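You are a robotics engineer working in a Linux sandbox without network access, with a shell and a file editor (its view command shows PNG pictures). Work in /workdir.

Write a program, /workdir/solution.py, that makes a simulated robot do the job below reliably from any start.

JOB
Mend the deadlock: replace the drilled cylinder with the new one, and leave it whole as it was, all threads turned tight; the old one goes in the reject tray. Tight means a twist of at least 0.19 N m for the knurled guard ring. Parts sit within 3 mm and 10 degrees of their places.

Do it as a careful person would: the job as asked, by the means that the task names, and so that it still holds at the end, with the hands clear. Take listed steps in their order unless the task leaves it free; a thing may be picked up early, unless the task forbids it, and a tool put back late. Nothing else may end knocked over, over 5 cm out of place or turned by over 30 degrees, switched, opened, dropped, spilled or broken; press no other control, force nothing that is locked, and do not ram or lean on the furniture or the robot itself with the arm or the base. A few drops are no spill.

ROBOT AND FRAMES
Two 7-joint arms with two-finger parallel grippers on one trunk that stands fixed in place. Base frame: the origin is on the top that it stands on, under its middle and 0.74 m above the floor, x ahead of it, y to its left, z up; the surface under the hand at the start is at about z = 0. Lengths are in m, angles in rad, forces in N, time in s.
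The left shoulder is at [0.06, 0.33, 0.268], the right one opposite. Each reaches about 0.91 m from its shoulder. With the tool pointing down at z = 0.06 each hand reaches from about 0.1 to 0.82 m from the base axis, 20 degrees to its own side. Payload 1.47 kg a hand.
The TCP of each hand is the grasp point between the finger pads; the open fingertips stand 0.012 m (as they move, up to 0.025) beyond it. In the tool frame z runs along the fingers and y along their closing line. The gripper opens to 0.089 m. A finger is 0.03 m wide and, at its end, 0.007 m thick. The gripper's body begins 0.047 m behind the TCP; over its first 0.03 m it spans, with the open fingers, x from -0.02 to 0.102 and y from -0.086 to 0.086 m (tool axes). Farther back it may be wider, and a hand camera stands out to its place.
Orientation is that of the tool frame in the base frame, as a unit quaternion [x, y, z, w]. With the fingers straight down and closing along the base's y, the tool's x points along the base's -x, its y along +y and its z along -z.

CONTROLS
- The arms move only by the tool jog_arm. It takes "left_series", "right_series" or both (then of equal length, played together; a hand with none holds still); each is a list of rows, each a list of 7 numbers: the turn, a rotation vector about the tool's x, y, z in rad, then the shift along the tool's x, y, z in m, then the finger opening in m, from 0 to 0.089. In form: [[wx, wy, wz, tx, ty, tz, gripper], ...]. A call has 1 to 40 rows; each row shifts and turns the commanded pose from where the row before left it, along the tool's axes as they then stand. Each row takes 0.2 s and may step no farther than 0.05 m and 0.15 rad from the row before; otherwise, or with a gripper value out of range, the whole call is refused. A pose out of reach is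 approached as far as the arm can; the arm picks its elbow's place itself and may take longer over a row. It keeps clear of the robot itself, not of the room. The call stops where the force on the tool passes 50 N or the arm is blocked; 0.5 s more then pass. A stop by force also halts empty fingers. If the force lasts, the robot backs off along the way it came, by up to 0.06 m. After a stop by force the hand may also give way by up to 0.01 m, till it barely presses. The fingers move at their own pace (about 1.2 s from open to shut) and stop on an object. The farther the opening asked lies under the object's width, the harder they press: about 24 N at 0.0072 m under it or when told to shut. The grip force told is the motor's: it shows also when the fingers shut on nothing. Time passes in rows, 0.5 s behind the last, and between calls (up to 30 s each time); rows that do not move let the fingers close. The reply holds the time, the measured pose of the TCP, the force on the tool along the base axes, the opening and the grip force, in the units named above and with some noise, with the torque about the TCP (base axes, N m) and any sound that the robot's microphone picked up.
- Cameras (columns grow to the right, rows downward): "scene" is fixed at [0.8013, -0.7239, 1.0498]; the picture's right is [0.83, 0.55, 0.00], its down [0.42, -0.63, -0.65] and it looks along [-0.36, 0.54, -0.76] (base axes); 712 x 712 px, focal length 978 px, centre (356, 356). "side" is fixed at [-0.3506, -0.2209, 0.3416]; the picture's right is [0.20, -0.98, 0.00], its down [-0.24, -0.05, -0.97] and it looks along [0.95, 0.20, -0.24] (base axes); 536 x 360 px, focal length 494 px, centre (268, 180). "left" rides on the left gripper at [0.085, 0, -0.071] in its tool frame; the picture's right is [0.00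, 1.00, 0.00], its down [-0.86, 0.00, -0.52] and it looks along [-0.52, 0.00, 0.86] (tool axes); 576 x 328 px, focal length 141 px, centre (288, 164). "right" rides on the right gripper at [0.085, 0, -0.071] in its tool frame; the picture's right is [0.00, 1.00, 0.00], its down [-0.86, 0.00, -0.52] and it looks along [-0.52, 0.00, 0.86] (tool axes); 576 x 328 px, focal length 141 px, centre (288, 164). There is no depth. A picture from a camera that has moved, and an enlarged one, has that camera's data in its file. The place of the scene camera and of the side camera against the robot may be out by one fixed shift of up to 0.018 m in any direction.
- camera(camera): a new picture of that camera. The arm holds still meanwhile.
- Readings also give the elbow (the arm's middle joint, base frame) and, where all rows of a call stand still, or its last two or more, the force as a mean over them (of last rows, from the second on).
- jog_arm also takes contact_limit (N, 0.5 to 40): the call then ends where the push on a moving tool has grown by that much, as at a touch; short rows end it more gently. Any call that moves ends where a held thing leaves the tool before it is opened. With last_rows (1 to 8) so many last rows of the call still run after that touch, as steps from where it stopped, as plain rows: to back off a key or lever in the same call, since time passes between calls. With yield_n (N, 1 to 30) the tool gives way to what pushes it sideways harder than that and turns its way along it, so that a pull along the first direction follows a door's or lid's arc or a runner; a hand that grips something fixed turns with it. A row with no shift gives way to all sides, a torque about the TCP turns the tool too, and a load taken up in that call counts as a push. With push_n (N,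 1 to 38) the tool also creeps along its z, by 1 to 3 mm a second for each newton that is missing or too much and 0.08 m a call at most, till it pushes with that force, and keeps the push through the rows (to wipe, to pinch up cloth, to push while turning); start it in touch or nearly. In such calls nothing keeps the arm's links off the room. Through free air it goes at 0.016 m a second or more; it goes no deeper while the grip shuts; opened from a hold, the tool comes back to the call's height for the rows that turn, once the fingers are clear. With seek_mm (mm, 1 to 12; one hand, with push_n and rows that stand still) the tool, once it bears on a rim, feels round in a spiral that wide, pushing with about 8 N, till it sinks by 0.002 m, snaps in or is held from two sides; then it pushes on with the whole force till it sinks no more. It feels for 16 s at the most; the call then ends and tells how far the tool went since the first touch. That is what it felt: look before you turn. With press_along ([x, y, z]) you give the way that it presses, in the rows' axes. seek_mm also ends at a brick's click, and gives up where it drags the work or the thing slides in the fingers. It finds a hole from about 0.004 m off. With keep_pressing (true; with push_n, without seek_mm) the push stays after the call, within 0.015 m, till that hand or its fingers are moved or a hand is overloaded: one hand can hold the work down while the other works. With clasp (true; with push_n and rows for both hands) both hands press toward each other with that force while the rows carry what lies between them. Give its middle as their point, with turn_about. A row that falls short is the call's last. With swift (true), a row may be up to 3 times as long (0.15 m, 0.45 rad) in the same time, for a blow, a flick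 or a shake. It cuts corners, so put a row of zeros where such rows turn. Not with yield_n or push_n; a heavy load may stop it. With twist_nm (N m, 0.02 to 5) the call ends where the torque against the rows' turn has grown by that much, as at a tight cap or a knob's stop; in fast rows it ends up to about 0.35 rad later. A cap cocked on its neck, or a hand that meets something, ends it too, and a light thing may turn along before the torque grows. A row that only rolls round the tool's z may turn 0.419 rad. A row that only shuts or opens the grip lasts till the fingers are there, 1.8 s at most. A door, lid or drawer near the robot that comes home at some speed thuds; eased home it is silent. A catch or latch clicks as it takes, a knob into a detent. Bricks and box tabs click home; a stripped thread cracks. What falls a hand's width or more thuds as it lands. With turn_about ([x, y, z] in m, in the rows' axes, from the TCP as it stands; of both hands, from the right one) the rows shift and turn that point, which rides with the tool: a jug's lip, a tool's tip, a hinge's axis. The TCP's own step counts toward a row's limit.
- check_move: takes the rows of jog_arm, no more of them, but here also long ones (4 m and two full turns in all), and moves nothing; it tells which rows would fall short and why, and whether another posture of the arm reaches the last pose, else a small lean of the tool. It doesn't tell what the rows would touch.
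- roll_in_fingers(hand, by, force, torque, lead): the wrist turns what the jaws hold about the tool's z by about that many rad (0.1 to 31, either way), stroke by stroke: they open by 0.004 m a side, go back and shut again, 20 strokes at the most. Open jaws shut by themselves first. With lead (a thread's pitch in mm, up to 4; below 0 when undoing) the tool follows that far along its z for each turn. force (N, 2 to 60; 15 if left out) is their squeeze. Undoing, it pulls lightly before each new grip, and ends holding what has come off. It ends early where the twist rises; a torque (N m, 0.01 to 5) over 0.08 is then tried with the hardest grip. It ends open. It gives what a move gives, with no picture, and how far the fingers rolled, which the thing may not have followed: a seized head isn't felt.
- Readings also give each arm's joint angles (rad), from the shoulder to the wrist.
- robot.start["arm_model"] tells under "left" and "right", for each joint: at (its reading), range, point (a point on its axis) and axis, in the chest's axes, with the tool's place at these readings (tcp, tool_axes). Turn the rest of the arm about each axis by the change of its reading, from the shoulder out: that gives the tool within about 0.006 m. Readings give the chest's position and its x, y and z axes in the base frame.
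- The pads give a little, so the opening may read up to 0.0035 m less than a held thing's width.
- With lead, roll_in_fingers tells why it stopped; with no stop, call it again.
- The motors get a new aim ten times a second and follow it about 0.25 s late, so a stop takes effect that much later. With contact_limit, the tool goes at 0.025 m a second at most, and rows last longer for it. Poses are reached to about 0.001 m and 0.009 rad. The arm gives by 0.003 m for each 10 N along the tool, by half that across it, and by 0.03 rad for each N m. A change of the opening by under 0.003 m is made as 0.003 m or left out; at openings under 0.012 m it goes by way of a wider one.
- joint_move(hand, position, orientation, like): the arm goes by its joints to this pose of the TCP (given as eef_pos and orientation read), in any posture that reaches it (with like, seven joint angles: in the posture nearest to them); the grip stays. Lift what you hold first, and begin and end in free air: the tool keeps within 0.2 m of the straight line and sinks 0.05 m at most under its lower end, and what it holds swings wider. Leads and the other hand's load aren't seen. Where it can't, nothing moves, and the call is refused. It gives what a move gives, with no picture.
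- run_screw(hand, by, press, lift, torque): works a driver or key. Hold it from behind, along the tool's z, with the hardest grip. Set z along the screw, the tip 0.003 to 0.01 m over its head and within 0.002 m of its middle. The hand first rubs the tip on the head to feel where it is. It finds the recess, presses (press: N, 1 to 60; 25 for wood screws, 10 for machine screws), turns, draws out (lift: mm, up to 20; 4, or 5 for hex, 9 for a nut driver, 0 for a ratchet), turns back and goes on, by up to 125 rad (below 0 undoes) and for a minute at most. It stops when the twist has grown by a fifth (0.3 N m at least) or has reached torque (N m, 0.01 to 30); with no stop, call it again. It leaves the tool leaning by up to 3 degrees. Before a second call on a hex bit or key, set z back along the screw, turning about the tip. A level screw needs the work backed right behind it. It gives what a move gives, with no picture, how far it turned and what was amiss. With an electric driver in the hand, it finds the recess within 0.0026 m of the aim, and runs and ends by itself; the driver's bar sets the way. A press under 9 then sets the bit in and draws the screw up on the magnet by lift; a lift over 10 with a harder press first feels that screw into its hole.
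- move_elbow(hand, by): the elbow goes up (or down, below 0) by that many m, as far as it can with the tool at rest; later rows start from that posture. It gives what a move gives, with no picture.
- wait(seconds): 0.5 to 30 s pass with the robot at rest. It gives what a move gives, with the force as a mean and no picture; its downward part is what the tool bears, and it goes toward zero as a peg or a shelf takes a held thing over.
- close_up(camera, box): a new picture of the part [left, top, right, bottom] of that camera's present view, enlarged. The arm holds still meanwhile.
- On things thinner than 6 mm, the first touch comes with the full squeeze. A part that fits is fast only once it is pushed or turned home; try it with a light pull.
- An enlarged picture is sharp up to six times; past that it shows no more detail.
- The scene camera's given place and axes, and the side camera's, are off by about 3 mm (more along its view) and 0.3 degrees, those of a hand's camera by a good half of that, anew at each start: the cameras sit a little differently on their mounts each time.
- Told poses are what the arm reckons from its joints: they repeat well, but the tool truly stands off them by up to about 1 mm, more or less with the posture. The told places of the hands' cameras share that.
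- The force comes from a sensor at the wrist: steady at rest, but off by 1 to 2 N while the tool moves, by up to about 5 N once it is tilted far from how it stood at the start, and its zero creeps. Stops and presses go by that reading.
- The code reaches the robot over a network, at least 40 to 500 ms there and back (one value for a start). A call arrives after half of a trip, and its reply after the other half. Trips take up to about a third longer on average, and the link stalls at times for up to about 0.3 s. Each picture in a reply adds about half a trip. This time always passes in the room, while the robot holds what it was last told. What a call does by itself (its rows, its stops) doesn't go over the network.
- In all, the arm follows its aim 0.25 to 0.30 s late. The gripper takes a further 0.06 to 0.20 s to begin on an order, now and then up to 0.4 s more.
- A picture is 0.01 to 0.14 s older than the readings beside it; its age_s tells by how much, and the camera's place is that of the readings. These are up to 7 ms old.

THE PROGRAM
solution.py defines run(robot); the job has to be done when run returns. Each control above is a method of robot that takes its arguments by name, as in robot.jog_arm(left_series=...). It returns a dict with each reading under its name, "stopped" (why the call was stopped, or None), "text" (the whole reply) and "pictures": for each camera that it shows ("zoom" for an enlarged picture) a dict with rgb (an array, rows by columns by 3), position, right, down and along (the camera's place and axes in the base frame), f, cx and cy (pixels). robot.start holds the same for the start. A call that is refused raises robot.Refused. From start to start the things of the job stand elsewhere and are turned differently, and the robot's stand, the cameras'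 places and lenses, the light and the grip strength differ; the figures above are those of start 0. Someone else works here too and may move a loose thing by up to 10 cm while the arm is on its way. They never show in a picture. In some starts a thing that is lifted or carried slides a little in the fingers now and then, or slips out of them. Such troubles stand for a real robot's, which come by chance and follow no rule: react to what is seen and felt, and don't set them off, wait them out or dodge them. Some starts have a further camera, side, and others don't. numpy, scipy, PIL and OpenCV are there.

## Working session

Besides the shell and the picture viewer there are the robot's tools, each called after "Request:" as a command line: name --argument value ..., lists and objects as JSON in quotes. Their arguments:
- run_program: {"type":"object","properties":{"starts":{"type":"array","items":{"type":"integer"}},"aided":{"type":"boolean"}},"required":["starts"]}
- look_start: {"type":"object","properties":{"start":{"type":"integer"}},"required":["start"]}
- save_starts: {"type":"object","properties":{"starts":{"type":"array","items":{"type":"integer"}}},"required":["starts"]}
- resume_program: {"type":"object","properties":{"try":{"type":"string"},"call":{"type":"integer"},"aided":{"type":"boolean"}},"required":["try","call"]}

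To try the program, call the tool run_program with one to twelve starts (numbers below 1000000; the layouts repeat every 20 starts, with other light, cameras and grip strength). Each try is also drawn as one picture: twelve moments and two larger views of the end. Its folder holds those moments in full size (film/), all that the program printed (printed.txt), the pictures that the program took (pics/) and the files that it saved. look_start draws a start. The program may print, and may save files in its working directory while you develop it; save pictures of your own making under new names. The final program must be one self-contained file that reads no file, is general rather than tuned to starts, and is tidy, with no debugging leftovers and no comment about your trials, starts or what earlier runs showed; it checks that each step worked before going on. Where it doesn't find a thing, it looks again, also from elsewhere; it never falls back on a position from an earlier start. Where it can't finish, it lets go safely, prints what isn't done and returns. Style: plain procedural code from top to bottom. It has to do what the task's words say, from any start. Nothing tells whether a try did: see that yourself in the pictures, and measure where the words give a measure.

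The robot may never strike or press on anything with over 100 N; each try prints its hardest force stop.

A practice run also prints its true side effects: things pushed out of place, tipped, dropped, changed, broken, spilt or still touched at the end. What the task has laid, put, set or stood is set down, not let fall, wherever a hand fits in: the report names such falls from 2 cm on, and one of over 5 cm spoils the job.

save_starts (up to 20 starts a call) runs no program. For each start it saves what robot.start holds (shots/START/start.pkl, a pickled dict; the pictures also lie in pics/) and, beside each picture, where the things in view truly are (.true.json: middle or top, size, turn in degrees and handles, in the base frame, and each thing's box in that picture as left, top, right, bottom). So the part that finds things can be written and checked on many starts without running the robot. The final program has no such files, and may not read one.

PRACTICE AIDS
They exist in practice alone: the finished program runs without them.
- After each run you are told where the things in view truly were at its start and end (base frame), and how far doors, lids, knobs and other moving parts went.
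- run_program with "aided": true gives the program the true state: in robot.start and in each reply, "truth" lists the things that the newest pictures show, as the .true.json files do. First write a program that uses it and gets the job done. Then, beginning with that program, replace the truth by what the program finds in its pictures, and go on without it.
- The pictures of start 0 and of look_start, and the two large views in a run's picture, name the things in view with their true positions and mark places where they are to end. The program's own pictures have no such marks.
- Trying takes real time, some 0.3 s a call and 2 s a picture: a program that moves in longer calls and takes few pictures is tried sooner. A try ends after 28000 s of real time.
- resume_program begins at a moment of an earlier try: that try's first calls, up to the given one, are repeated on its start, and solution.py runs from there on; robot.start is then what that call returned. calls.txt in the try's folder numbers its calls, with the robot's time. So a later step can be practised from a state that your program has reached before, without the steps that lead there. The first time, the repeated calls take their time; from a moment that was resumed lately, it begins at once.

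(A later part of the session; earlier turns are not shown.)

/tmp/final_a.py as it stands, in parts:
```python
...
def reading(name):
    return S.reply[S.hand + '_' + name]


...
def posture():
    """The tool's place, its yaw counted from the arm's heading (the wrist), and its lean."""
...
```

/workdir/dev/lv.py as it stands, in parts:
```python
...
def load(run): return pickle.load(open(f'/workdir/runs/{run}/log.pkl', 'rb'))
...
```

```bash
cd /workdir; python3 - <<'E'
import json,glob
for s in (2,0,1,3):
    f=sorted(glob.glob(f'shots/{s}/**/*scene.true.json',recursive=True))[0]
    d=json.load(open(f))
    L=d if isinstance(d,list) else d.get('things',d)
    for t in L:
        if any(k in str(t.get('name')) for k in ('ring','drilled','collar')): print(s,t)
E
grep -H "bore" runs/*/printed.txt | cut -c1-120; grep -il "crack" runs/*/printed.txt runs/*/log.txt 2>/dev/null | head; cat build.sh; cat src/z_debug.py
```

```text
2 {'name': 'knurled guard ring', 'centre': [0.283, -0.212, 0.059], 'size': [0.057, 0.057, 0.029], 'yaw': -45.0, 'tilt': 0, 'foot_top_z': [0.044, 0.073], 'box': [315, 382, 359, 427]}
2 {'name': 'drilled cylinder', 'centre': [0.282, -0.213, 0.05], 'size': [0.029, 0.032, 0.04], 'yaw': -45.0, 'tilt': 0, 'foot_top_z': [0.03, 0.07], 'box': [328, 390, 346, 404]}
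0 {'name': 'knurled guard ring', 'centre': [0.45, -0.05, 0.059], 'size': [0.057, 0.057, 0.029], 'yaw': 0.0, 'tilt': 0, 'foot_top_z': [0.044, 0.073], 'box': [403, 391, 449, 438]}
0 {'name': 'drilled cylinder', 'centre': [0.45, -0.052, 0.05], 'size': [0.029, 0.032, 0.04], 'yaw': 0.0, 'tilt': 0, 'foot_top_z': [0.03, 0.07], 'box': [417, 400, 436, 415]}
1 {'name': 'knurled guard ring', 'centre': [0.283, -0.212, 0.059], 'size': [0.057, 0.057, 0.029], 'yaw': -45.0, 'tilt': 0, 'foot_top_z': [0.044, 0.073], 'box': [307, 400, 361, 453]}
1 {'name': 'drilled cylinder', 'centre': [0.282, -0.213, 0.05], 'size': [0.029, 0.032, 0.04], 'yaw': -45.0, 'tilt': 0, 'foot_top_z': [0.03, 0.07], 'box': [322, 409, 345, 422]}
3 {'name': 'knurled guard ring', 'centre': [0.283, -0.212, 0.059], 'size': [0.057, 0.057, 0.029], 'yaw': -45.0, 'tilt': 0, 'foot_top_z': [0.044, 0.073], 'box': [317, 407, 365, 454]}
3 {'name': 'drilled cylinder', 'centre': [0.282, -0.213, 0.05], 'size': [0.029, 0.032, 0.04], 'yaw': -45.0, 'tilt': 0, 'foot_top_z': [0.03, 0.07], 'box': [331, 415, 351, 427]}
runs/007_start12/printed.txt:look bore [('new cyl', [0.12, 0.077, 0.02], 102.0, 0), ('hardene', [0.37, 0.08, 0.008], -10
runs/011_start0/printed.txt:the guard ring is home and bore 0.71 N m
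runs/011_start1/printed.txt:the guard ring is home and bore 0.78 N m
runs/011_start10/printed.txt:the guard ring is home and bore 0.51 N m
runs/011_start12/printed.txt:the guard ring is home and bore 0.75 N m
runs/011_start13/printed.txt:the guard ring is home and bore 0.48 N m
runs/011_start15/printed.txt:the guard ring is home and bore 0.86 N m
runs/011_start16/printed.txt:the guard ring is home and bore 0.70 N m
runs/011_start18/printed.txt:the guard ring is home and bore 0.89 N m
runs/011_start19/printed.txt:the guard ring is home and bore 0.69 N m
runs/011_start7/printed.txt:the guard ring is home and bore 0.80 N m
runs/011_start9/printed.txt:the guard ring is home and bore 0.82 N m
runs/017_start40/printed.txt:the guard ring is home and bore 0.36 N m
runs/017_start41/printed.txt:the guard ring is home and bore 0.45 N m
runs/017_start42/printed.txt:the guard ring is home and bore 0.81 N m
runs/017_start43/printed.txt:the guard ring is home and bore 0.49 N m
runs/017_start44/printed.txt:the guard ring is home and bore 0.36 N m
runs/017_start45/printed.txt:the guard ring is home and bore 0.58 N m
runs/017_start46/printed.txt:the guard ring is home and bore 0.35 N m
runs/017_start50/printed.txt:the guard ring is home and bore 0.35 N m
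runs/017_start51/printed.txt:the guard ring is home and bore 0.35 N m
runs/017_start52/printed.txt:the guard ring is home and bore 0.34 N m
runs/017_start53/printed.txt:the guard ring is home and bore 0.34 N m
runs/017_start54/printed.txt:the guard ring is home and bore 0.53 N m
#!/bin/sh
cd /workdir
if [ "$1" = final ]; then cat src/a_see.py src/b_act.py > solution.py; else cat src/a_see.py src/b_act.py src/z_debug.py $2 > solution.py; fi
python -c "import solution" && wc -l solution.py


# ================= development tail
import pickle, time, sys, traceback
np.set_printoptions(precision=1, suppress=True, linewidth=200)
_LOG = []; _T = {}
_NAMES = {'guard ring': 'knurled guard ring', 'collar': 'hardened steel collar'}
def _mm(p): return np.round(np.asarray(p)[:3] * 1000, 1)
def _say(*a): print('%6.1f' % S.reply['time_s'], *a)
class _Robot:
    def __init__(s, r): s.r = r; s.start = r.start; s.Refused = r.Refused; s.note(r.start)
    def note(s, r):
        for t in r.get('truth') or []: _T[t['name']] = t
    def __getattr__(s, n):
        f = getattr(s.r, n)
        def g(**k):
            r = f(**k); s.note(r)
            if n == 'jog_arm':
                h = S.hand; o = {a: b for a, b in k.items() if not a.endswith('series')}
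                extra = [l for l in r['text'].split('\n') if not l.startswith(('left', 'right', 'chest', 'time_s', 'stops so far', 'mean force'))]
                if o or extra or len(k[h + '_series']) == 1 or _VERBOSE:
                    print('%6.1f' % r['time_s'], ' jog', h[0], len(k[h + '_series']), o or '', _mm(r[h + '_eef_pos']), 'F', r[h + '_ft_force'], 'Tz', r[h + '_wrist_torque'][2], 'w', r[h + '_grip_width'], r[h + '_gripper_force'], 'q', r[h + '_joint angles'][4:], ' | '.join(extra).split('; the commanded')[0][:260])
            elif n in ('move_elbow', 'joint_move'): print('%6.1f' % r['time_s'], ' ', n, k, r[S.hand + '_elbow'], r['stopped'])
            return r
        return g
_VERBOSE = False
_make_view = make_view
def make_view(picture):
    v = _make_view(picture); v.rgb = picture['rgb']; return v
_fit = fit
def fit(thing, poses, *rest):
    views = rest[0]
    t = time.time(); pose, score = _fit(thing, poses, *rest)
    who = sys._getframe(1).f_code.co_name
    tr = _T.get(_NAMES.get(thing.name, thing.name)) if thing.name != 'keyway' else _T.get('new cylinder')
    e = ''
    if tr and pose is not None and 'centre' in tr:
        c = np.array(tr['centre'], float)
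        if 'cyl' in tr['name'] and tr['tilt'] < 5: c -= 0.0015 * unit(np.radians(tr['yaw'] - 90.0))
        e = 'ERR %s yaw %s tilt %s' % (_mm(pose[:3] - c), tr['yaw'], tr['tilt'])
    if not (who == 'find_lock' and len(views) == 1):
        _say('  fit', who, thing.name, 's=%.2f' % score, None if pose is None else '%s dir %.1f tilt %.1f' % (_mm(pose), np.degrees(bearing(pose[3:])), np.degrees(np.arccos(np.clip(pose[5], -1, 1)))), e, 'n=%d %.1fs' % (len(poses), time.time() - t))
        _LOG.append(dict(who=who, name=thing.name, pose=None if pose is None else pose.copy(), score=score, truth=dict(_T), t=S.reply['time_s'], tool=tool(), hold=getattr(S, 'hold', None), state={k: getattr(S, k, None) for k in ('lock', 'tray', 'leaflet', 'bench_tint', 'hand')}, where=dict(S.where),
                         views=[{k: getattr(v, k) for k in ('position', 'right', 'down', 'along', 'f', 'cx', 'cy', 'rgb')} for v in views]))
    return pose, score
def _wrap(name, show=lambda r: r):
    f = globals()[name]
    def g(*a):
        if name in ('bring', 'pick', 'insert', 'set_down', 'screw_down', 'look_around'): _say(name.upper(), *[getattr(x, 'name', _mm(x) if isinstance(x, np.ndarray) else x) for x in a])
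        r = f(*a)
        if show: _say('  ', name, show(r))
        return r
    globals()[name] = g
for _n in ('bring', 'pick', 'insert', 'set_down', 'screw_down', 'look_around'): _wrap(_n, None)
for _n in ('plan_grip', 'plan_release'): _wrap(_n, lambda r: '%s wrist %.2f lean %.2f' % (_mm(r[0]), wrap(r[1] - heading(r[0])), r[2]) + (' cost %.0f' % r[3] if len(r) > 3 else ''))
_wrap('calibrate', lambda r: '%s %.2f cam %s tint %.2f' % (_mm(S.lock), np.degrees(bearing(S.lock[3:])), _mm(S.camera_error), S.bench_tint))
_wrap('check_hold', lambda r: 'news %.1f hold %s tilt %.1f' % (r * 1000, _mm(S.hold), np.degrees(held_tilt())))
_rc = right_colour
def right_colour(part, pose, views):
    r = _rc(part, pose, views)
    if part in (OLD, NEW): _say('   colour', part.name, '%.2f' % brassiness(part, pose, views), r)
    return r
_run = run
def run(robot):
    out = sys.stdout; sys.stdout = open('log.txt', 'w')
    try: _run(_Robot(robot))
    except Exception: traceback.print_exc(file=sys.stdout); print('CRASH', file=out)
    finally:
        sys.stdout.close(); sys.stdout = out; pickle.dump(_LOG, open('log.pkl', 'wb'))
        for l in [l for l in open('log.txt') if 'FAILED' in l or 'not done' in l or 'mended' in l][-2:]: print(l[:150], end='')
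```

```bash
cd /workdir; cat > solution.py <<'E'
def run(robot):
    r = robot.start
    print('begin', r['right_grip_width'], r['right_gripper_force'], r['right_wrist_torque'])
    for k in range(30):
        r = robot.jog_arm(right_series=[[0, 0, 0.03, 0, 0, 0, 0.041]])
        extra = [l for l in r['text'].split('\n') if not l.startswith(('left', 'right', 'chest', 'time_s', 'stops so far', 'mean force'))]
        print(k, r['right_wrist_torque'][2], r['right_gripper_force'], extra)
E
```

```text
(no output)
```

Request:
resume_program --try "017_start42" --call 211 --aided true

```text
start 42: the program ran to its end; ended at 438 s after 30 calls; force stops 0; side effects: door guard is still touched; picture: runs/018_start42/film.png
truly, at the start (base frame, m): new cylinder middle [0.36, -0.333, 0.02], turned -19.0 degrees; knurled guard ring middle [0.283, -0.212, 0.059], turned -45.0 degrees; drilled cylinder middle [0.282, -0.213, 0.05], turned -45.0 degrees; door scrap top [0.138, -0.074, 0.004], turned -45.0 degrees; leaflet middle [0.453, -0.082, 0.133], turned -48.0 degrees; reject tray middle [0.138, -0.074, 0.015], turned -45.0 degrees
truly, at the end (base frame, m): new cylinder middle [0.281, -0.213, 0.05], turned -44.0 degrees; knurled guard ring middle [0.283, -0.212, 0.059], turned -44.0 degrees; drilled cylinder middle [0.142, -0.086, 0.024], turned -1.0 degrees; door scrap top [0.138, -0.074, 0.004], turned -45.0 degrees; leaflet middle [0.453, -0.082, 0.133], turned -48.0 degrees; reject tray middle [0.138, -0.074, 0.015], turned -45.0 degrees
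begin 0.0551 28.2 [0.1, -0.18, 0.81]
0 0.87 28.1 []
1 0.69 27.9 []
2 0.66 28.1 []
3 0.62 28.0 []
4 0.56 28.0 []
5 0.5 28.0 []
6 0.45 27.6 []
7 0.41 27.6 []
8 0.37 27.5 []
9 0.32 27.6 []
10 0.26 27.8 []
11 0.21 27.6 []
12 0.0 27.7 []
13 0.08 27.8 []
14 0.31 28.4 []
15 0.83 28.1 []
16 0.86 27.8 []
17 0.86 28.1 []
18 0.74 27.6 []
19 0.68 27.6 []
20 0.64 27.4 []
21 0.59 28.3 []
22 0.55 27.5 []
23 0.49 27.6 []
24 0.44 27.3 []
25 0.4 27.9 []
26 0.33 27.5 []
27 0.29 28.0 []
28 0.25 27.7 []
29 0.11 28.3 []
```

```bash
cd /workdir; ./build.sh final; cmp solution.py /tmp/final_a.py && echo restored
```

```text
1190 solution.py
restored
```

Request:
run_program --starts '[47,48,49,55,56,57,58,59,1201,5333,20406,777012]'

```text
start 47: the program ran to its end; ended at 310 s after 158 calls; force stops 0; side effects: none; picture: runs/019_start47/film.png
truly, at the start (base frame, m): new cylinder middle [0.383, -0.375, 0.02], turned 89.0 degrees; knurled guard ring middle [0.283, -0.212, 0.059], turned -45.0 degrees; drilled cylinder middle [0.282, -0.213, 0.05], turned -45.0 degrees; door scrap top [0.138, -0.074, 0.004], turned -45.0 degrees; leaflet middle [0.471, -0.053, 0.133], turned -62.0 degrees; reject tray middle [0.138, -0.074, 0.015], turned -45.0 degrees
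truly, at the end (base frame, m): new cylinder middle [0.282, -0.213, 0.05], turned -45.0 degrees; knurled guard ring middle [0.283, -0.212, 0.059], turned -41.0 degrees; drilled cylinder middle [0.139, -0.085, 0.024], turned 0.0 degrees; door scrap top [0.138, -0.074, 0.004], turned -45.0 degrees; leaflet middle [0.471, -0.053, 0.133], turned -62.0 degrees; reject tray middle [0.138, -0.074, 0.015], turned -45.0 degrees
the guard ring is home and bore 0.73 N m
the deadlock is mended

start 48: the program ran to its end; ended at 344 s after 181 calls; force stops 0; side effects: none; picture: runs/019_start48/film.png
truly, at the start (base frame, m): new cylinder middle [0.432, -0.526, 0.02], turned -61.0 degrees; knurled guard ring middle [0.354, -0.283, 0.059], turned -45.0 degrees; drilled cylinder middle [0.353, -0.284, 0.05], turned -45.0 degrees; door scrap top [0.209, -0.145, 0.004], turned -45.0 degrees; leaflet middle [0.568, -0.174, 0.133], turned -62.0 degrees; reject tray middle [0.209, -0.145, 0.015], turned -45.0 degrees
truly, at the end (base frame, m): new cylinder middle [0.352, -0.285, 0.05], turned -48.0 degrees; knurled guard ring middle [0.354, -0.283, 0.059], turned -151.0 degrees; drilled cylinder middle [0.211, -0.145, 0.024], turned -3.0 degrees; door scrap top [0.209, -0.144, 0.004], turned -45.0 degrees; leaflet middle [0.568, -0.174, 0.133], turned -62.0 degrees; reject tray middle [0.209, -0.144, 0.015], turned -45.0 degrees
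the fingers did not find the collar; trying again
the guard ring is home and bore 0.47 N m
the deadlock is mended

start 49: the program ran to its end; ended at 332 s after 164 calls; force stops 0; side effects: none; picture: runs/019_start49/film.png
truly, at the start (base frame, m): new cylinder middle [0.566, -0.344, 0.02], turned 28.0 degrees; knurled guard ring middle [0.354, -0.283, 0.059], turned -45.0 degrees; drilled cylinder middle [0.353, -0.284, 0.05], turned -45.0 degrees; door scrap top [0.209, -0.145, 0.004], turned -45.0 degrees; leaflet middle [0.641, -0.139, 0.133], turned -50.0 degrees; reject tray middle [0.209, -0.145, 0.015], turned -45.0 degrees
truly, at the end (base frame, m): new cylinder middle [0.353, -0.284, 0.05], turned -46.0 degrees; knurled guard ring middle [0.354, -0.283, 0.059], turned -53.0 degrees; drilled cylinder middle [0.212, -0.149, 0.024], turned -4.0 degrees; door scrap top [0.209, -0.144, 0.004], turned -45.0 degrees; reject tray middle [0.209, -0.144, 0.015], turned -45.0 degrees; leaflet middle [0.641, -0.139, 0.133], turned -50.0 degrees
the guard ring is home and bore 0.34 N m
the deadlock is mended

start 55: the program ran to its end; ended at 465 s after 212 calls; force stops 0; side effects: none; picture: runs/019_start55/film.png
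truly, at the start (base frame, m): new cylinder middle [0.192, 0.018, 0.02], turned 52.0 degrees; knurled guard ring middle [0.25, 0.15, 0.059], turned -90.0 degrees; drilled cylinder middle [0.249, 0.15, 0.05], turned -90.0 degrees; door scrap top [0.245, 0.35, 0.004], turned -90.0 degrees; leaflet middle [0.55, 0.099, 0.133], turned -104.0 degrees; reject tray middle [0.245, 0.35, 0.015], turned -90.0 degrees
truly, at the end (base frame, m): new cylinder middle [0.248, 0.15, 0.05], turned -87.0 degrees; hardened steel collar middle [0.249, 0.15, 0.061], turned -78.0 degrees; knurled guard ring middle [0.25, 0.15, 0.059], turned -78.0 degrees; drilled cylinder middle [0.255, 0.349, 0.024], turned -141.0 degrees; door scrap top [0.246, 0.35, 0.004], turned -90.0 degrees; reject tray middle [0.246, 0.35, 0.015], turned -90.0 degrees; leaflet middle [0.55, 0.099, 0.133], turned -104.0 degrees
the fingers did not find the collar; trying again
the guard ring slipped out of the fingers; trying again
the guard ring did not go on
the guard ring is home and bore 0.44 N m
the deadlock is mended

start 56: the program ran to its end; ended at 312 s after 162 calls; force stops 0; side effects: none; picture: runs/019_start56/film.png
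truly, at the start (base frame, m): new cylinder middle [0.42, -0.271, 0.02], turned 21.0 degrees; knurled guard ring middle [0.283, -0.212, 0.059], turned -45.0 degrees; drilled cylinder middle [0.282, -0.213, 0.05], turned -45.0 degrees; door scrap top [0.138, -0.074, 0.004], turned -45.0 degrees; leaflet middle [0.503, -0.062, 0.133], turned -33.0 degrees; reject tray middle [0.138, -0.074, 0.015], turned -45.0 degrees
truly, at the end (base frame, m): new cylinder middle [0.282, -0.213, 0.05], turned -47.0 degrees; knurled guard ring middle [0.283, -0.212, 0.059], turned -38.0 degrees; drilled cylinder middle [0.14, -0.085, 0.024], turned -1.0 degrees; door scrap top [0.138, -0.074, 0.004], turned -45.0 degrees; leaflet middle [0.503, -0.062, 0.133], turned -33.0 degrees; reject tray middle [0.138, -0.074, 0.015], turned -45.0 degrees
the guard ring is home and bore 0.34 N m
the deadlock is mended

start 57: the program ran to its end; ended at 386 s after 212 calls; force stops 0; side effects: none; picture: runs/019_start57/film.png
truly, at the start (base frame, m): new cylinder middle [0.194, -0.009, 0.02], turned 96.0 degrees; knurled guard ring middle [0.25, 0.15, 0.059], turned -90.0 degrees; drilled cylinder middle [0.248, 0.15, 0.05], turned -90.0 degrees; door scrap top [0.245, 0.35, 0.004], turned -90.0 degrees; leaflet middle [0.548, 0.266, 0.133], turned -108.0 degrees; reject tray middle [0.245, 0.35, 0.015], turned -90.0 degrees
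truly, at the end (base frame, m): new cylinder middle [0.249, 0.15, 0.05], turned -92.0 degrees; knurled guard ring middle [0.25, 0.15, 0.059], turned -78.0 degrees; drilled cylinder middle [0.242, 0.369, 0.024], turned -167.0 degrees; door scrap top [0.245, 0.35, 0.004], turned -90.0 degrees; reject tray middle [0.245, 0.35, 0.015], turned -90.0 degrees; leaflet middle [0.548, 0.266, 0.133], turned -108.0 degrees
the arm fell short (out of reach); trying again
the arm fell short (out of reach); trying again
the arm fell short (out of reach); trying again
the arm fell short (out of reach); trying again
the arm fell short (out of reach); trying again
the arm fell short (out of reach); trying again
the arm fell short (out of reach); trying again
the arm fell short (out of reach); trying again
the arm fell short (out of reach); trying again
the arm fell short (out of reach); trying again
the arm fell short (out of reach); trying again
the arm fell short (out of reach); trying again
the guard ring is home and bore 0.34 N m
the deadlock is mended

start 58: the program ran to its end; ended at 333 s after 162 calls; force stops 0; side effects: none; picture: runs/019_start58/film.png
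truly, at the start (base frame, m): new cylinder middle [0.243, 0.04, 0.02], turned 85.0 degrees; knurled guard ring middle [0.25, 0.25, 0.059], turned -90.0 degrees; drilled cylinder middle [0.248, 0.25, 0.05], turned -90.0 degrees; door scrap top [0.245, 0.45, 0.004], turned -90.0 degrees; leaflet middle [0.492, 0.183, 0.133], turned -73.0 degrees; reject tray middle [0.245, 0.45, 0.015], turned -90.0 degrees
truly, at the end (base frame, m): new cylinder middle [0.248, 0.25, 0.05], turned -93.0 degrees; knurled guard ring middle [0.25, 0.25, 0.059], turned -121.0 degrees; drilled cylinder middle [0.247, 0.447, 0.024], turned -34.0 degrees; door scrap top [0.245, 0.45, 0.004], turned -90.0 degrees; leaflet middle [0.492, 0.183, 0.133], turned -73.0 degrees; reject tray middle [0.245, 0.45, 0.015], turned -90.0 degrees
the guard ring is home and bore 0.53 N m
the deadlock is mended

start 59: the program ran to its end; ended at 354 s after 164 calls; force stops 0; side effects: none; picture: runs/019_start59/film.png
truly, at the start (base frame, m): new cylinder middle [0.123, 0.144, 0.02], turned 39.0 degrees; knurled guard ring middle [0.25, 0.15, 0.059], turned -90.0 degrees; drilled cylinder middle [0.249, 0.15, 0.05], turned -90.0 degrees; door scrap top [0.245, 0.35, 0.004], turned -90.0 degrees; leaflet middle [0.531, 0.284, 0.133], turned -86.0 degrees; reject tray middle [0.245, 0.35, 0.015], turned -90.0 degrees
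truly, at the end (base frame, m): new cylinder middle [0.248, 0.15, 0.05], turned -92.0 degrees; hardened steel collar middle [0.25, 0.15, 0.061], turned -92.0 degrees; knurled guard ring middle [0.25, 0.15, 0.059], turned -80.0 degrees; drilled cylinder middle [0.255, 0.348, 0.024], turned -141.0 degrees; door scrap top [0.245, 0.35, 0.004], turned -90.0 degrees; reject tray middle [0.245, 0.35, 0.015], turned -90.0 degrees; leaflet middle [0.531, 0.284, 0.133], turned -86.0 degrees
the guard ring is home and bore 0.34 N m
the deadlock is mended

start 1201: the program ran to its end; ended at 312 s after 165 calls; force stops 0; side effects: none; picture: runs/019_start1201/film.png
truly, at the start (base frame, m): new cylinder middle [0.362, -0.376, 0.02], turned 28.0 degrees; knurled guard ring middle [0.283, -0.212, 0.059], turned -45.0 degrees; drilled cylinder middle [0.282, -0.213, 0.05], turned -45.0 degrees; door scrap top [0.138, -0.074, 0.004], turned -45.0 degrees; leaflet middle [0.544, -0.127, 0.133], turned -57.0 degrees; reject tray middle [0.138, -0.074, 0.015], turned -45.0 degrees
truly, at the end (base frame, m): new cylinder middle [0.282, -0.213, 0.05], turned -48.0 degrees; knurled guard ring middle [0.283, -0.212, 0.059], turned -35.0 degrees; drilled cylinder middle [0.141, -0.085, 0.024], turned 0.0 degrees; door scrap top [0.138, -0.074, 0.004], turned -45.0 degrees; reject tray middle [0.138, -0.074, 0.015], turned -45.0 degrees; leaflet middle [0.544, -0.127, 0.133], turned -57.0 degrees
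the guard ring is home and bore 0.32 N m
the deadlock is mended

start 5333: the program ran to its end; ended at 380 s after 175 calls; force stops 0; side effects: none; picture: runs/019_start5333/film.png
truly, at the start (base frame, m): new cylinder middle [0.181, -0.037, 0.02], turned -95.0 degrees; knurled guard ring middle [0.25, 0.15, 0.059], turned -90.0 degrees; drilled cylinder middle [0.249, 0.15, 0.05], turned -90.0 degrees; door scrap top [0.245, 0.35, 0.004], turned -90.0 degrees; leaflet middle [0.478, 0.072, 0.133], turned -76.0 degrees; reject tray middle [0.245, 0.35, 0.015], turned -90.0 degrees
truly, at the end (base frame, m): new cylinder middle [0.249, 0.15, 0.05], turned -91.0 degrees; hardened steel collar middle [0.25, 0.15, 0.061], turned -90.0 degrees; knurled guard ring middle [0.25, 0.15, 0.059], turned 158.0 degrees; drilled cylinder middle [0.254, 0.348, 0.024], turned -147.0 degrees; door scrap top [0.245, 0.35, 0.004], turned -90.0 degrees; leaflet middle [0.478, 0.072, 0.133], turned -76.0 degrees; reject tray middle [0.245, 0.35, 0.015], turned -90.0 degrees
the guard ring is home and bore 0.31 N m
the deadlock is mended

start 20406: the program ran to its end; ended at 332 s after 155 calls; force stops 0; side effects: none; picture: runs/019_start20406/film.png
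truly, at the start (base frame, m): new cylinder middle [0.51, -0.386, 0.02], turned -8.0 degrees; knurled guard ring middle [0.354, -0.283, 0.059], turned -45.0 degrees; drilled cylinder middle [0.353, -0.284, 0.05], turned -45.0 degrees; door scrap top [0.209, -0.145, 0.004], turned -45.0 degrees; leaflet middle [0.504, -0.025, 0.133], turned -46.0 degrees; reject tray middle [0.209, -0.145, 0.015], turned -45.0 degrees
truly, at the end (base frame, m): new cylinder middle [0.353, -0.284, 0.05], turned -47.0 degrees; knurled guard ring middle [0.354, -0.283, 0.059], turned -32.0 degrees; drilled cylinder middle [0.21, -0.148, 0.024], turned -3.0 degrees; leaflet middle [0.504, -0.025, 0.133], turned -46.0 degrees; reject tray middle [0.209, -0.144, 0.015], turned -45.0 degrees
the guard ring is home and bore 0.33 N m
the deadlock is mended

start 777012: the program ran to its end; ended at 321 s after 160 calls; force stops 0; side effects: none; picture: runs/019_start777012/film.png
truly, at the start (base frame, m): new cylinder middle [0.12, 0.077, 0.02], turned 102.0 degrees; knurled guard ring middle [0.25, 0.25, 0.059], turned -90.0 degrees; drilled cylinder middle [0.249, 0.25, 0.05], turned -90.0 degrees; door scrap top [0.245, 0.45, 0.004], turned -90.0 degrees; leaflet middle [0.5, 0.298, 0.133], turned -70.0 degrees; reject tray middle [0.245, 0.45, 0.015], turned -90.0 degrees
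truly, at the end (base frame, m): new cylinder middle [0.248, 0.249, 0.05], turned -91.0 degrees; knurled guard ring middle [0.25, 0.25, 0.059], turned -94.0 degrees; drilled cylinder middle [0.248, 0.443, 0.024], turned -36.0 degrees; door scrap top [0.245, 0.45, 0.004], turned -90.0 degrees; leaflet middle [0.5, 0.298, 0.133], turned -70.0 degrees; reject tray middle [0.245, 0.45, 0.015], turned -90.0 degrees
the guard ring is home and bore 0.35 N m
the deadlock is mended
```

```bash
cd /workdir; awk '{printf "%s:%s:%s ", $1,$2,substr($4,1,3)} END{print ""}' runs/019_start57/calls.txt | fold -w 200; ls runs/019_start57/pics | grep png | tr '\n' ' '
```

```text
1:6.8:jog 2:8.0:jog 3:11.2:jog 4:11.3:cam 5:15.1:jog 6:15.2:cam 7:18.9:jog 8:19.1:cam 9:29.4:jog 10:29.4:clo 11:33.5:jog 12:33.6:clo 13:37.6:jog 14:37.7:clo 15:38.9:jog 16:41.5:jog 17:41.6:clo 18:45.5
:jog 19:45.6:clo 20:50.4:jog 21:50.5:clo 22:56.0:jog 23:56.1:clo 24:57.8:jog 25:60.2:jog 26:61.6:jog 27:67.0:jog 28:68.1:jog 29:69.3:jog 30:72.5:jog 31:73.3:jog 32:74.7:jog 33:80.2:jog 34:81.2:jog 35:
82.5:jog 36:85.7:jog 37:86.5:jog 38:87.9:jog 39:93.3:jog 40:94.4:jog 41:96.0:jog 42:99.2:jog 43:100.0:jog 44:101.4:jog 45:106.8:jog 46:107.7:jog 47:109.7:jog 48:112.6:jog 49:112.7:clo 50:116.2:jog 51:
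117.4:jog 52:119.1:jog 53:120.6:jog 54:120.7:clo 55:123.0:jog 56:123.2:clo 57:124.9:jog 58:127.1:jog 59:128.5:jog 60:130.5:jog 61:133.5:jog 62:133.6:clo 63:137.6:jog 64:138.8:jog 65:140.4:jog 66:141.9
:jog 67:143.2:jog 68:143.3:clo 69:145.8:jog 70:145.8:clo 71:147.5:jog 72:149.5:jog 73:150.9:jog 74:153.0:jog 75:157.4:jog 76:159.0:mov 77:160.5:jog 78:160.6:cam 79:161.2:clo 80:162.6:jog 81:163.4:jog 
82:165.2:mov 83:166.5:jog 84:166.6:cam 85:167.3:clo 86:168.5:jog 87:170.3:mov 88:172.1:jog 89:172.2:cam 90:172.9:clo 91:174.2:jog 92:176.0:mov 93:179.7:jog 94:181.5:mov 95:183.4:jog 96:184.8:mov 97:18
7.5:jog 98:189.2:mov 99:190.3:jog 100:192.2:mov 101:195.8:jog 102:195.9:cam 103:196.6:clo 104:199.1:jog 105:199.9:jog 106:202.2:mov 107:204.9:jog 108:205.0:cam 109:205.8:clo 110:207.9:jog 111:208.7:jo
g 112:210.8:mov 113:213.0:jog 114:213.1:cam 115:213.7:clo 116:215.0:jog 117:216.9:mov 118:218.9:jog 119:219.0:cam 120:219.9:clo 121:221.1:jog 122:222.5:mov 123:225.0:jog 124:225.1:cam 125:225.8:clo 12
6:229.3:jog 127:230.5:jog 128:231.8:jog 129:233.2:mov 130:234.6:jog 131:234.7:clo 132:235.1:cam 133:239.9:jog 134:240.0:clo 135:241.4:jog 136:244.6:jog 137:246.0:jog 138:247.3:jog 139:252.3:jog 140:25
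2.4:clo 141:253.8:jog 142:253.9:clo 143:255.4:jog 144:257.7:jog 145:258.9:jog 146:259.9:jog 147:261.3:jog 148:261.4:clo 149:264.0:jog 150:264.1:clo 151:266.0:jog 152:270.2:jog 153:271.7:jog 154:273.0:
jog 155:275.9:jog 156:276.0:clo 157:278.0:jog 158:280.3:jog 159:281.5:jog 160:282.5:jog 161:283.9:jog 162:284.0:clo 163:286.5:jog 164:286.6:clo 165:288.6:jog 166:293.0:jog 167:294.4:jog 168:295.6:jog 
169:298.3:jog 170:298.4:clo 171:299.9:jog 172:301.8:jog 173:306.2:jog 174:307.4:jog 175:308.7:jog 176:310.0:jog 177:310.1:clo 178:311.8:jog 179:314.2:jog 180:315.6:jog 181:323.3:jog 182:324.5:jog 183:
327.7:jog 184:328.5:jog 185:329.9:jog 186:338.7:jog 187:341.1:jog 188:344.3:jog 189:345.1:jog 190:346.5:jog 191:354.2:jog 192:355.4:jog 193:358.6:jog 194:359.4:jog 195:360.8:jog 196:367.7:jog 197:368.
9:jog 198:371.8:jog 199:372.6:jog 200:374.0:jog 201:374.8:jog 202:375.6:jog 203:376.4:jog 204:377.2:jog 205:378.0:jog 206:378.9:jog 207:380.5:jog 208:381.7:jog 209:383.1:jog 210:383.2:clo 211:384.2:jo
g 212:386.1:jog 
000_left.png 000_right.png 000_scene.png 000_side.png 005_left.png 008_left.png 010_left.png 013_zoom.png 015_zoom.png 018_zoom.png 021_zoom.png 024_zoom.png 026_zoom.png 029_zoom.png 064_zoom.png 070_zoom.png 072_zoom.png 079_zoom.png 086_zoom.png 089_zoom.png 098_left.png 099_zoom.png 105_left.png 106_zoom.png 110_left.png 111_zoom.png 125_left.png 126_zoom.png 132_left.png 133_zoom.png 139_left.png 140_zoom.png 144_left.png 145_zoom.png 150_left.png 151_zoom.png 158_zoom.png 159_left.png 161_zoom.png 168_zoom.png 170_zoom.png 177_zoom.png 179_zoom.png 186_zoom.png 192_zoom.png 194_zoom.png 201_zoom.png 209_zoom.png 245_zoom.png 
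```

View /workdir/runs/019_start57/film.png

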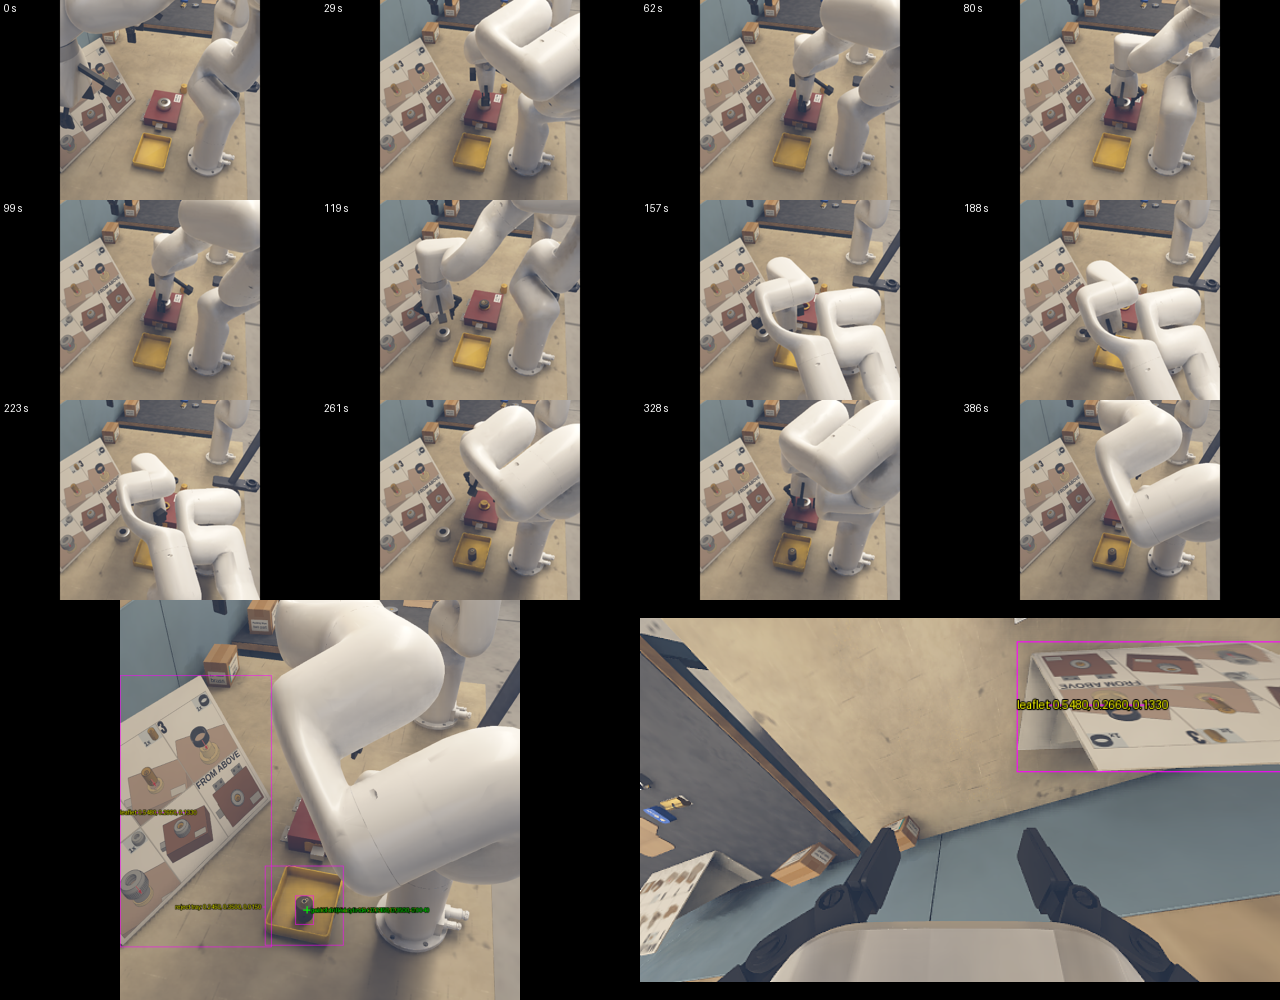

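```bash
cd /workdir; sed -i "s/'q', r\[h + '_joint angles'\]\[4:\],/'q', r[h + '_joint angles'], 'el', _mm(r[h + '_elbow']),/" src/z_debug.py; echo "_VERBOSE = True" > /tmp/verb.py; ./build.sh dev /tmp/verb.py; cat dev/kin.py | head -80; cat dev/x_kin.py | head -60
```

```text
1261 solution.py
import numpy as np, pickle
from scipy.spatial.transform import Rotation as Rot
from scipy.optimize import least_squares
st=pickle.load(open('/workdir/shots/0/start.pkl','rb'))
def down(yaw): return Rot.from_euler('z', yaw).as_matrix() @ np.diag([-1.0, 1.0, -1.0])
def fk(m,q,chest=np.array([0,0,0.268])):
    R=np.eye(3);t=np.zeros(3);pts=[];ax=[]
    for i in range(7):
        a=np.array(m['axis'][i]);a/=np.linalg.norm(a);p=np.array(m['point'][i])
        pts.append(R@p+t+chest);ax.append(R@a)
        Ri=Rot.from_rotvec(a*(q[i]-m['at'][i])).as_matrix()
        t=t+R@(p-Ri@p);R=R@Ri
    return R@np.array(m['tcp'])+t+chest,R@np.array(m['tool_axes']).T,np.array(pts),np.array(ax)
if __name__=='__main__':
    np.set_printoptions(precision=4,suppress=True)
    for h in('left','right'):
        m=st['arm_model'][h]
        p,R,pts,ax=fk(m,np.zeros(7)); print(h,p,'\n',R,'\n',pts,'\n',ax)
    m=st['arm_model']['right']
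    print(fk(m,[1.986, -1.412, -1.363, 2.63, -1.314, 1.531, -2.44])[:2])
    for h,sy in(('right',-0.33),('left',0.33)):
      m=st['arm_model'][h]; lo,hi=np.array(m['range']).T
      for z in (0.025,0.055,0.08,0.12,0.2):
        for r in (0.1,0.12,0.14,0.16,0.18,0.2,0.22,0.25):
            best=None
            def f(x):
                q=np.array([0,x[0],0,x[1],0,x[2],0]);p,R,_,_=fk(m,q)
                return [p[0]-0.06-r,p[2]-z,R[0,2]]
            s=least_squares(f,[-0.4,2.9,0.6]); print(h,z,r,s.x,round(s.cost,8))
      break
    for s in range(20):
        d=pickle.load(open(f'/workdir/shots/{s}/start.pkl','rb')); print(s,d['left_joint angles'],d['right_joint angles'])


def _scenario(robot):
    vars(S).update(robot=robot, reply=robot.start, hand='right', gap=0.089, held=None, camera_error=np.zeros(3), lock=None, tray=None, leaflet=None, where={}, turn={}, taken=[], vacant=[], balked=[])
    rng = np.random.default_rng(int(abs(robot.start['right_eef_pos'][1]) * 1e4))
    def show(tag, p, w, l):
        sh = arm_shape(p[None], np.array([heading(p) + w]), np.array([l]))
        print('%5.1f' % S.reply['time_s'], tag, 'r %.2f z %.2f w %.2f l %.2f' % (reach(p), p[2], w, l), 'model span %.2f bend %.2f last %.2f' % tuple(x[0] for x in sh), 'q', reading('joint angles'), 'post %.2f %.2f' % posture()[1:], 'err', _mm(tool()[0] - p))
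    show('start', *posture())
    p = SHOULDERS['right'] + 0.4 * unit(-0.45) + 0.31 * UP
    travel(p, 0.0); show('up', p, 0.0, 0.0)
    n = 0
    while n < 26:
        r, w, l = rng.uniform(0.16, 0.6), rng.uniform(-2.4, 2.4), rng.choice([0.95, 0.95, -0.6, -0.6, 0.5, -0.3, 0.3, 0.0])
        p = SHOULDERS['right'] + r * unit(rng.uniform(-0.6, -0.35)) + 0.05 * UP
        bad = False
        for lift, share in ((0, 1), (0.09, 1), (0.09, 0.65), (0.09, 0.3)):
            span, bend, last = arm_shape(p[None] + lift * UP, np.array([heading(p) + w]), np.array([share * l]))
            bad |= bool((bend < 0.25) | (np.abs(last) > 2.85) | (share == 1) & ((span < 0.145) | (span > 0.625)))
        if bad: continue
        n += 1
        try:
            travel(at(p, 0.13), w, l); show('hover', at(p, 0.13), w, l)
            follow([(p, facing(heading(p) + w, l))], 0.02); show('  low', p, w, l)
            rise(0.13)
        except Setback as s:
            show('FAIL %s' % s, p, w, l)
            r_ = robot.check_move(right_series=[[0, 0, 3.0, 0, 0, 0, 0.089]]); print({k: v for k, v in r_.items() if k not in S.reply or k in ('text', 'stopped')})
            try: rise(0.3)
            except Setback as s: print(s)
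            home = SHOULDERS['right'] + 0.4 * unit(-0.45) + 0.33 * UP
            S.reply = robot.joint_move(hand='right', position=[float(x) for x in home], orientation=[float(x) for x in Rotation.from_matrix(facing(np.float64(-0.45), np.float64(0))).as_quat()], like=[-0.45, -0.1, 0, 2.0, 0, 1.2, 0])
            show('reset', home, 0.0, 0.0)
    r_ = robot.check_move(right_series=[[0, 0, 0, 0.9, 0, 0, 0.089]]); print({k: v for k, v in r_.items() if k not in S.reply or k in ('text', 'stopped')})
_run = _scenario
```

Request:
run_program --starts '[57,52]' --aided true

```text
start 57: the program ran to its end; ended at 316 s after 167 calls; force stops 0; side effects: none; picture: runs/020_start57/film.png
truly, at the start (base frame, m): new cylinder middle [0.194, -0.009, 0.02], turned 96.0 degrees; knurled guard ring middle [0.25, 0.15, 0.059], turned -90.0 degrees; drilled cylinder middle [0.248, 0.15, 0.05], turned -90.0 degrees; door scrap top [0.245, 0.35, 0.004], turned -90.0 degrees; leaflet middle [0.548, 0.266, 0.133], turned -108.0 degrees; reject tray middle [0.245, 0.35, 0.015], turned -90.0 degrees
truly, at the end (base frame, m): new cylinder middle [0.248, 0.15, 0.05], turned -92.0 degrees; hardened steel collar middle [0.25, 0.149, 0.061], turned -89.0 degrees; knurled guard ring middle [0.25, 0.15, 0.059], turned -83.0 degrees; drilled cylinder middle [0.257, 0.345, 0.024], turned -143.0 degrees; door scrap top [0.245, 0.35, 0.004], turned -90.0 degrees; reject tray middle [0.245, 0.35, 0.015], turned -90.0 degrees; leaflet middle [0.548, 0.266, 0.133], turned -108.0 degrees
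the deadlock is mended

start 52: the program ran to its end; ended at 316 s after 165 calls; force stops 0; side effects: none; picture: runs/020_start52/film.png
truly, at the start (base frame, m): new cylinder middle [0.12, 0.077, 0.02], turned 102.0 degrees; knurled guard ring middle [0.25, 0.25, 0.059], turned -90.0 degrees; drilled cylinder middle [0.249, 0.25, 0.05], turned -90.0 degrees; door scrap top [0.245, 0.45, 0.004], turned -90.0 degrees; leaflet middle [0.5, 0.298, 0.133], turned -70.0 degrees; reject tray middle [0.245, 0.45, 0.015], turned -90.0 degrees
truly, at the end (base frame, m): new cylinder middle [0.249, 0.25, 0.05], turned -91.0 degrees; knurled guard ring middle [0.25, 0.25, 0.059], turned -91.0 degrees; drilled cylinder middle [0.244, 0.444, 0.024], turned -35.0 degrees; door scrap top [0.245, 0.45, 0.004], turned -90.0 degrees; leaflet middle [0.5, 0.298, 0.133], turned -70.0 degrees; reject tray middle [0.245, 0.45, 0.015], turned -90.0 degrees
the deadlock is mended
```

```bash
cd /workdir; grep -n "" runs/020_start57/log.txt | awk '/BRING drilled/{f=1} /BRING new/{f=0} f' | cut -c1-260; python3 - <<'E'
import json,glob,numpy as np
np.set_printoptions(precision=3,suppress=True)
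for f in sorted(glob.glob('/workdir/runs/019_start57/pics/*.json')):
    n=int(f.split('/')[-1][:3])
    if 85<=n<=161 and 'true' not in f:
        d=json.load(open(f)); 
        r,dn,a=map(np.array,(d['right'],d['down'],d['along']))
        x=-0.857*dn-0.515*a; z=-0.515*dn+0.857*a
        p=np.array(d['position'])-0.085*x+0.071*z
        h=np.arctan2(p[1]-0.33,p[0]-0.06)
        yaw=np.arctan2(r[1],r[0])+np.pi/2
        print(f.split('/')[-1],p,'reach %.3f'%np.hypot(p[0]-.06,p[1]-.33),'wrist %.2f'%((yaw-h+np.pi)%(2*np.pi)-np.pi),'lean %.2f'%np.arctan2(x[2],-z[2]))
E
```

```text
91: 136.1 BRING drilled cylinder tray
92: 136.1    plan_grip [250.1 150.   80.4] wrist 2.20 lean 0.00 cost 2
93: 138.7  jog l 7  [249.2 149.9 115. ] F [0.1, 0.0, -0.2] Tz 0.0 w 0.0889 0.1 q [0.086, -0.74, 0.747, 2.882, 0.602, 0.941, 1.745] el [-112.2  309.   509.9] 
94: 138.7   fit glance drilled cylinder s=0.62 [250.  151.1  51.9] dir 0.0 tilt 0.0 ERR [0.5 1.1 1.9] yaw -90.0 tilt 0 n=503 0.1s
95: 138.7    colour drilled cylinder -0.04 True
96: 138.7 PICK drilled cylinder tray
97: 138.7    plan_grip [250.  151.1  81.9] wrist 2.20 lean 0.00 cost 1
98: 140.4  jog l 1  [250.6 150.5 114.8] F [0.0, 0.2, 0.2] Tz 0.01 w 0.0483 0.1 q [0.073, -0.726, 0.744, 2.873, 0.595, 0.946, 1.738] el [-108.   307.1  513. ] 
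99: 142.5  jog l 7 {'contact_limit': 6} [249.8 151.7  81.7] F [0.1, 0.1, 0.3] Tz 0.0 w 0.0483 0.0 q [0.063, -0.616, 0.82, 2.92, 0.641, 0.785, 1.738] el [-81.9 301.  528.2] 
100: 143.9  jog l 1  [249.8 151.6  81.8] F [0.1, 0.1, 0.0] Tz 0.01 w 0.029 28.1 q [0.065, -0.618, 0.82, 2.92, 0.641, 0.784, 1.738] el [-82.7 301.  527.9] 
101: 146.0  jog l 2 {'contact_limit': 20} [249.6 151.6 119.8] F [-0.1, -0.2, -2.4] Tz 0.0 w 0.029 27.9 q [0.084, -0.75, 0.731, 2.873, 0.586, 0.965, 1.745] el [-114.   309.1  508.8] 
102: 146.0 SET_DOWN drilled cylinder tray
103: 146.0    plan_release [260.8 345.3  54.6] wrist 0.40 lean -0.05
104: 150.6  jog l 13  [260.1 344.7  95.3] F [0.3, 0.2, -1.8] Tz 0.0 w 0.029 28.1 q [-0.143, -0.808, 0.066, 3.084, 0.087, 0.911, 0.326] el [-114.1  301.9  508.1] 
105: 150.6   fit spot_tray reject tray s=0.44 [246.4 350.    0. ] dir 89.8 tilt 90.0 ERR [  1.4   0.  -15. ] yaw -90.0 tilt 0 n=8448 0.3s
106: 150.6   fit check_hold drilled cylinder s=0.54 [257.1 343.2  64. ] dir 30.6 tilt 2.8 ERR [ 0.3  0.4 -0. ] yaw -145.0 tilt 3 n=132 0.2s
107: 150.6   fit check_hold drilled cylinder s=0.55 [257.1 343.1  64. ] dir 30.4 tilt 3.1 ERR [ 0.2  0.3 -0. ] yaw -145.0 tilt 3 n=1188 0.2s
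108: 150.6    check_hold news 2.0 hold [-1.8 -0.1 31.4] tilt 0.1
109: 154.3  jog l 9 {'contact_limit': 3} [260.2 345.6  56.3] F [0.0, 0.1, -1.6] Tz 0.0 w 0.029 28.6 q [-0.136, -0.63, 0.068, 3.135, 0.096, 0.681, 0.312] el [-68.9 309.  536. ] stopped in row 9 (left hand): the force on the tool changed by as much as was asked
110: 155.5  jog l 1  [260.8 345.6  56.1] F [-0.2, 0.1, 0.3] Tz 0.0 w 0.0476 0.1 q [-0.136, -0.627, 0.068, 3.133, 0.096, 0.677, 0.312] el [-67.1 308.9 536. ] 
111: 156.8  jog l 3  [260.9 345.1 114.9] F [0.3, 0.4, -0.1] Tz 0.0 w 0.0476 0.1 q [-0.145, -0.867, 0.061, 3.049, 0.079, 1.002, 0.321] el [-127.  299.  497.] 
112: 156.8    plan_grip [259.9 345.5  53.9] wrist 0.39 lean -0.10 cost 0
113: 158.2  jog l 1  [260.5 346.2 114.9] F [0.3, 0.3, 0.2] Tz 0.0 w 0.0889 0.2 q [-0.154, -0.798, 0.045, 3.009, 0.077, 1.025, 0.304] el [-111.   301.1  510. ] 
114: 158.2   fit glance drilled cylinder s=0.67 [258.5 344.8  25. ] dir 0.0 tilt 0.0 ERR [0.6 1.  1. ] yaw -143.0 tilt 0 n=489 0.2s
115: 158.2    colour drilled cylinder -0.03 True
116: 158.2   fit spot_tray reject tray s=0.56 [249.4 350.2   0. ] dir 89.9 tilt 90.0 ERR [  4.4   0.2 -15. ] yaw -90.0 tilt 0 n=10432 0.5s
086_zoom.json [ 0.25  -0.076  0.116] reach 0.448 wrist 2.20 lean 0.00
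089_zoom.json [0.25  0.151 0.116] reach 0.261 wrist 2.20 lean -0.01
098_left.json [0.26  0.346 0.096] reach 0.200 wrist -0.00 lean -0.05
099_zoom.json [0.26  0.346 0.096] reach 0.200 wrist -0.00 lean -0.05
105_left.json [0.258 0.349 0.098] reach 0.199 wrist -0.40 lean -0.05
106_zoom.json [0.258 0.349 0.098] reach 0.199 wrist -0.39 lean -0.05
110_left.json [0.249 0.357 0.1  ] reach 0.191 wrist -0.79 lean -0.11
111_zoom.json [0.249 0.358 0.1  ] reach 0.191 wrist -0.78 lean -0.11
125_left.json [0.24  0.363 0.1  ] reach 0.183 wrist 0.39 lean -0.15
126_zoom.json [0.241 0.363 0.1  ] reach 0.184 wrist 0.39 lean -0.15
132_left.json [0.234 0.351 0.1  ] reach 0.176 wrist 0.00 lean -0.15
133_zoom.json [0.234 0.351 0.1  ] reach 0.176 wrist 0.01 lean -0.15
139_left.json [0.232 0.349 0.099] reach 0.173 wrist -0.39 lean -0.15
140_zoom.json [0.232 0.35  0.098] reach 0.173 wrist -0.39 lean -0.15
144_left.json [0.249 0.328 0.098] reach 0.189 wrist -0.59 lean -0.10
145_zoom.json [0.249 0.328 0.098] reach 0.189 wrist -0.58 lean -0.10
150_left.json [0.251 0.37  0.1  ] reach 0.196 wrist -0.19 lean -0.15
151_zoom.json [0.251 0.37  0.1  ] reach 0.196 wrist -0.19 lean -0.15
158_zoom.json [0.252 0.37  0.115] reach 0.196 wrist -0.20 lean -0.20
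159_left.json [0.252 0.37  0.115] reach 0.196 wrist -0.20 lean -0.20
161_zoom.json [ 0.192 -0.009  0.116] reach 0.363 wrist -0.39 lean -0.00
```

```bash
cd /workdir; cat > /tmp/sc1.py <<'E'
_VERBOSE = True
def _scenario(robot):
    vars(S).update(robot=robot, reply=robot.start, hand='left', gap=0.014, held=None, camera_error=np.zeros(3), lock=None, tray=None, leaflet=None, where={}, turn={}, taken=[], vacant=[], balked=[])
    print('q', reading('joint angles'), 'el', reading('elbow'), reading('eef_pos'), posture())
    print(robot.start['text'])
_run = _scenario
E
./build.sh dev /tmp/sc1.py; python3 -c "
import pickle
st=pickle.load(open('shots/0/start.pkl','rb')); print(st['arm_model']['left']['range'])"
```

```text
1266 solution.py
[[-3.05433, 3.05433], [-2.02458, 2.05949], [-3.05433, 3.05433], [-0.05236, 3.15905], [-3.05433, 3.05433], [-1.65806, 3.10669], [-3.05433, 3.05433]]
```

Request:
resume_program --try "019_start57" --call 74 --aided true

```text
start 57: the program ran to its end; ended at 153 s after 0 calls; force stops 0; side effects: door drilled is still touched; picture: runs/021_start57/film.png
truly, at the start (base frame, m): new cylinder middle [0.194, -0.009, 0.02], turned 96.0 degrees; knurled guard ring middle [0.25, 0.15, 0.059], turned -90.0 degrees; drilled cylinder middle [0.248, 0.15, 0.05], turned -90.0 degrees; door scrap top [0.245, 0.35, 0.004], turned -90.0 degrees; leaflet middle [0.548, 0.266, 0.133], turned -108.0 degrees; reject tray middle [0.245, 0.35, 0.015], turned -90.0 degrees
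truly, at the end (base frame, m): new cylinder middle [0.194, -0.009, 0.02], turned 96.0 degrees; knurled guard ring middle [0.375, 0.298, 0.015], turned -42.0 degrees; drilled cylinder middle [0.248, 0.151, 0.088], turned -90.0 degrees; door scrap top [0.245, 0.35, 0.004], turned -90.0 degrees; reject tray middle [0.245, 0.35, 0.015], turned -90.0 degrees; leaflet middle [0.548, 0.266, 0.133], turned -108.0 degrees
```

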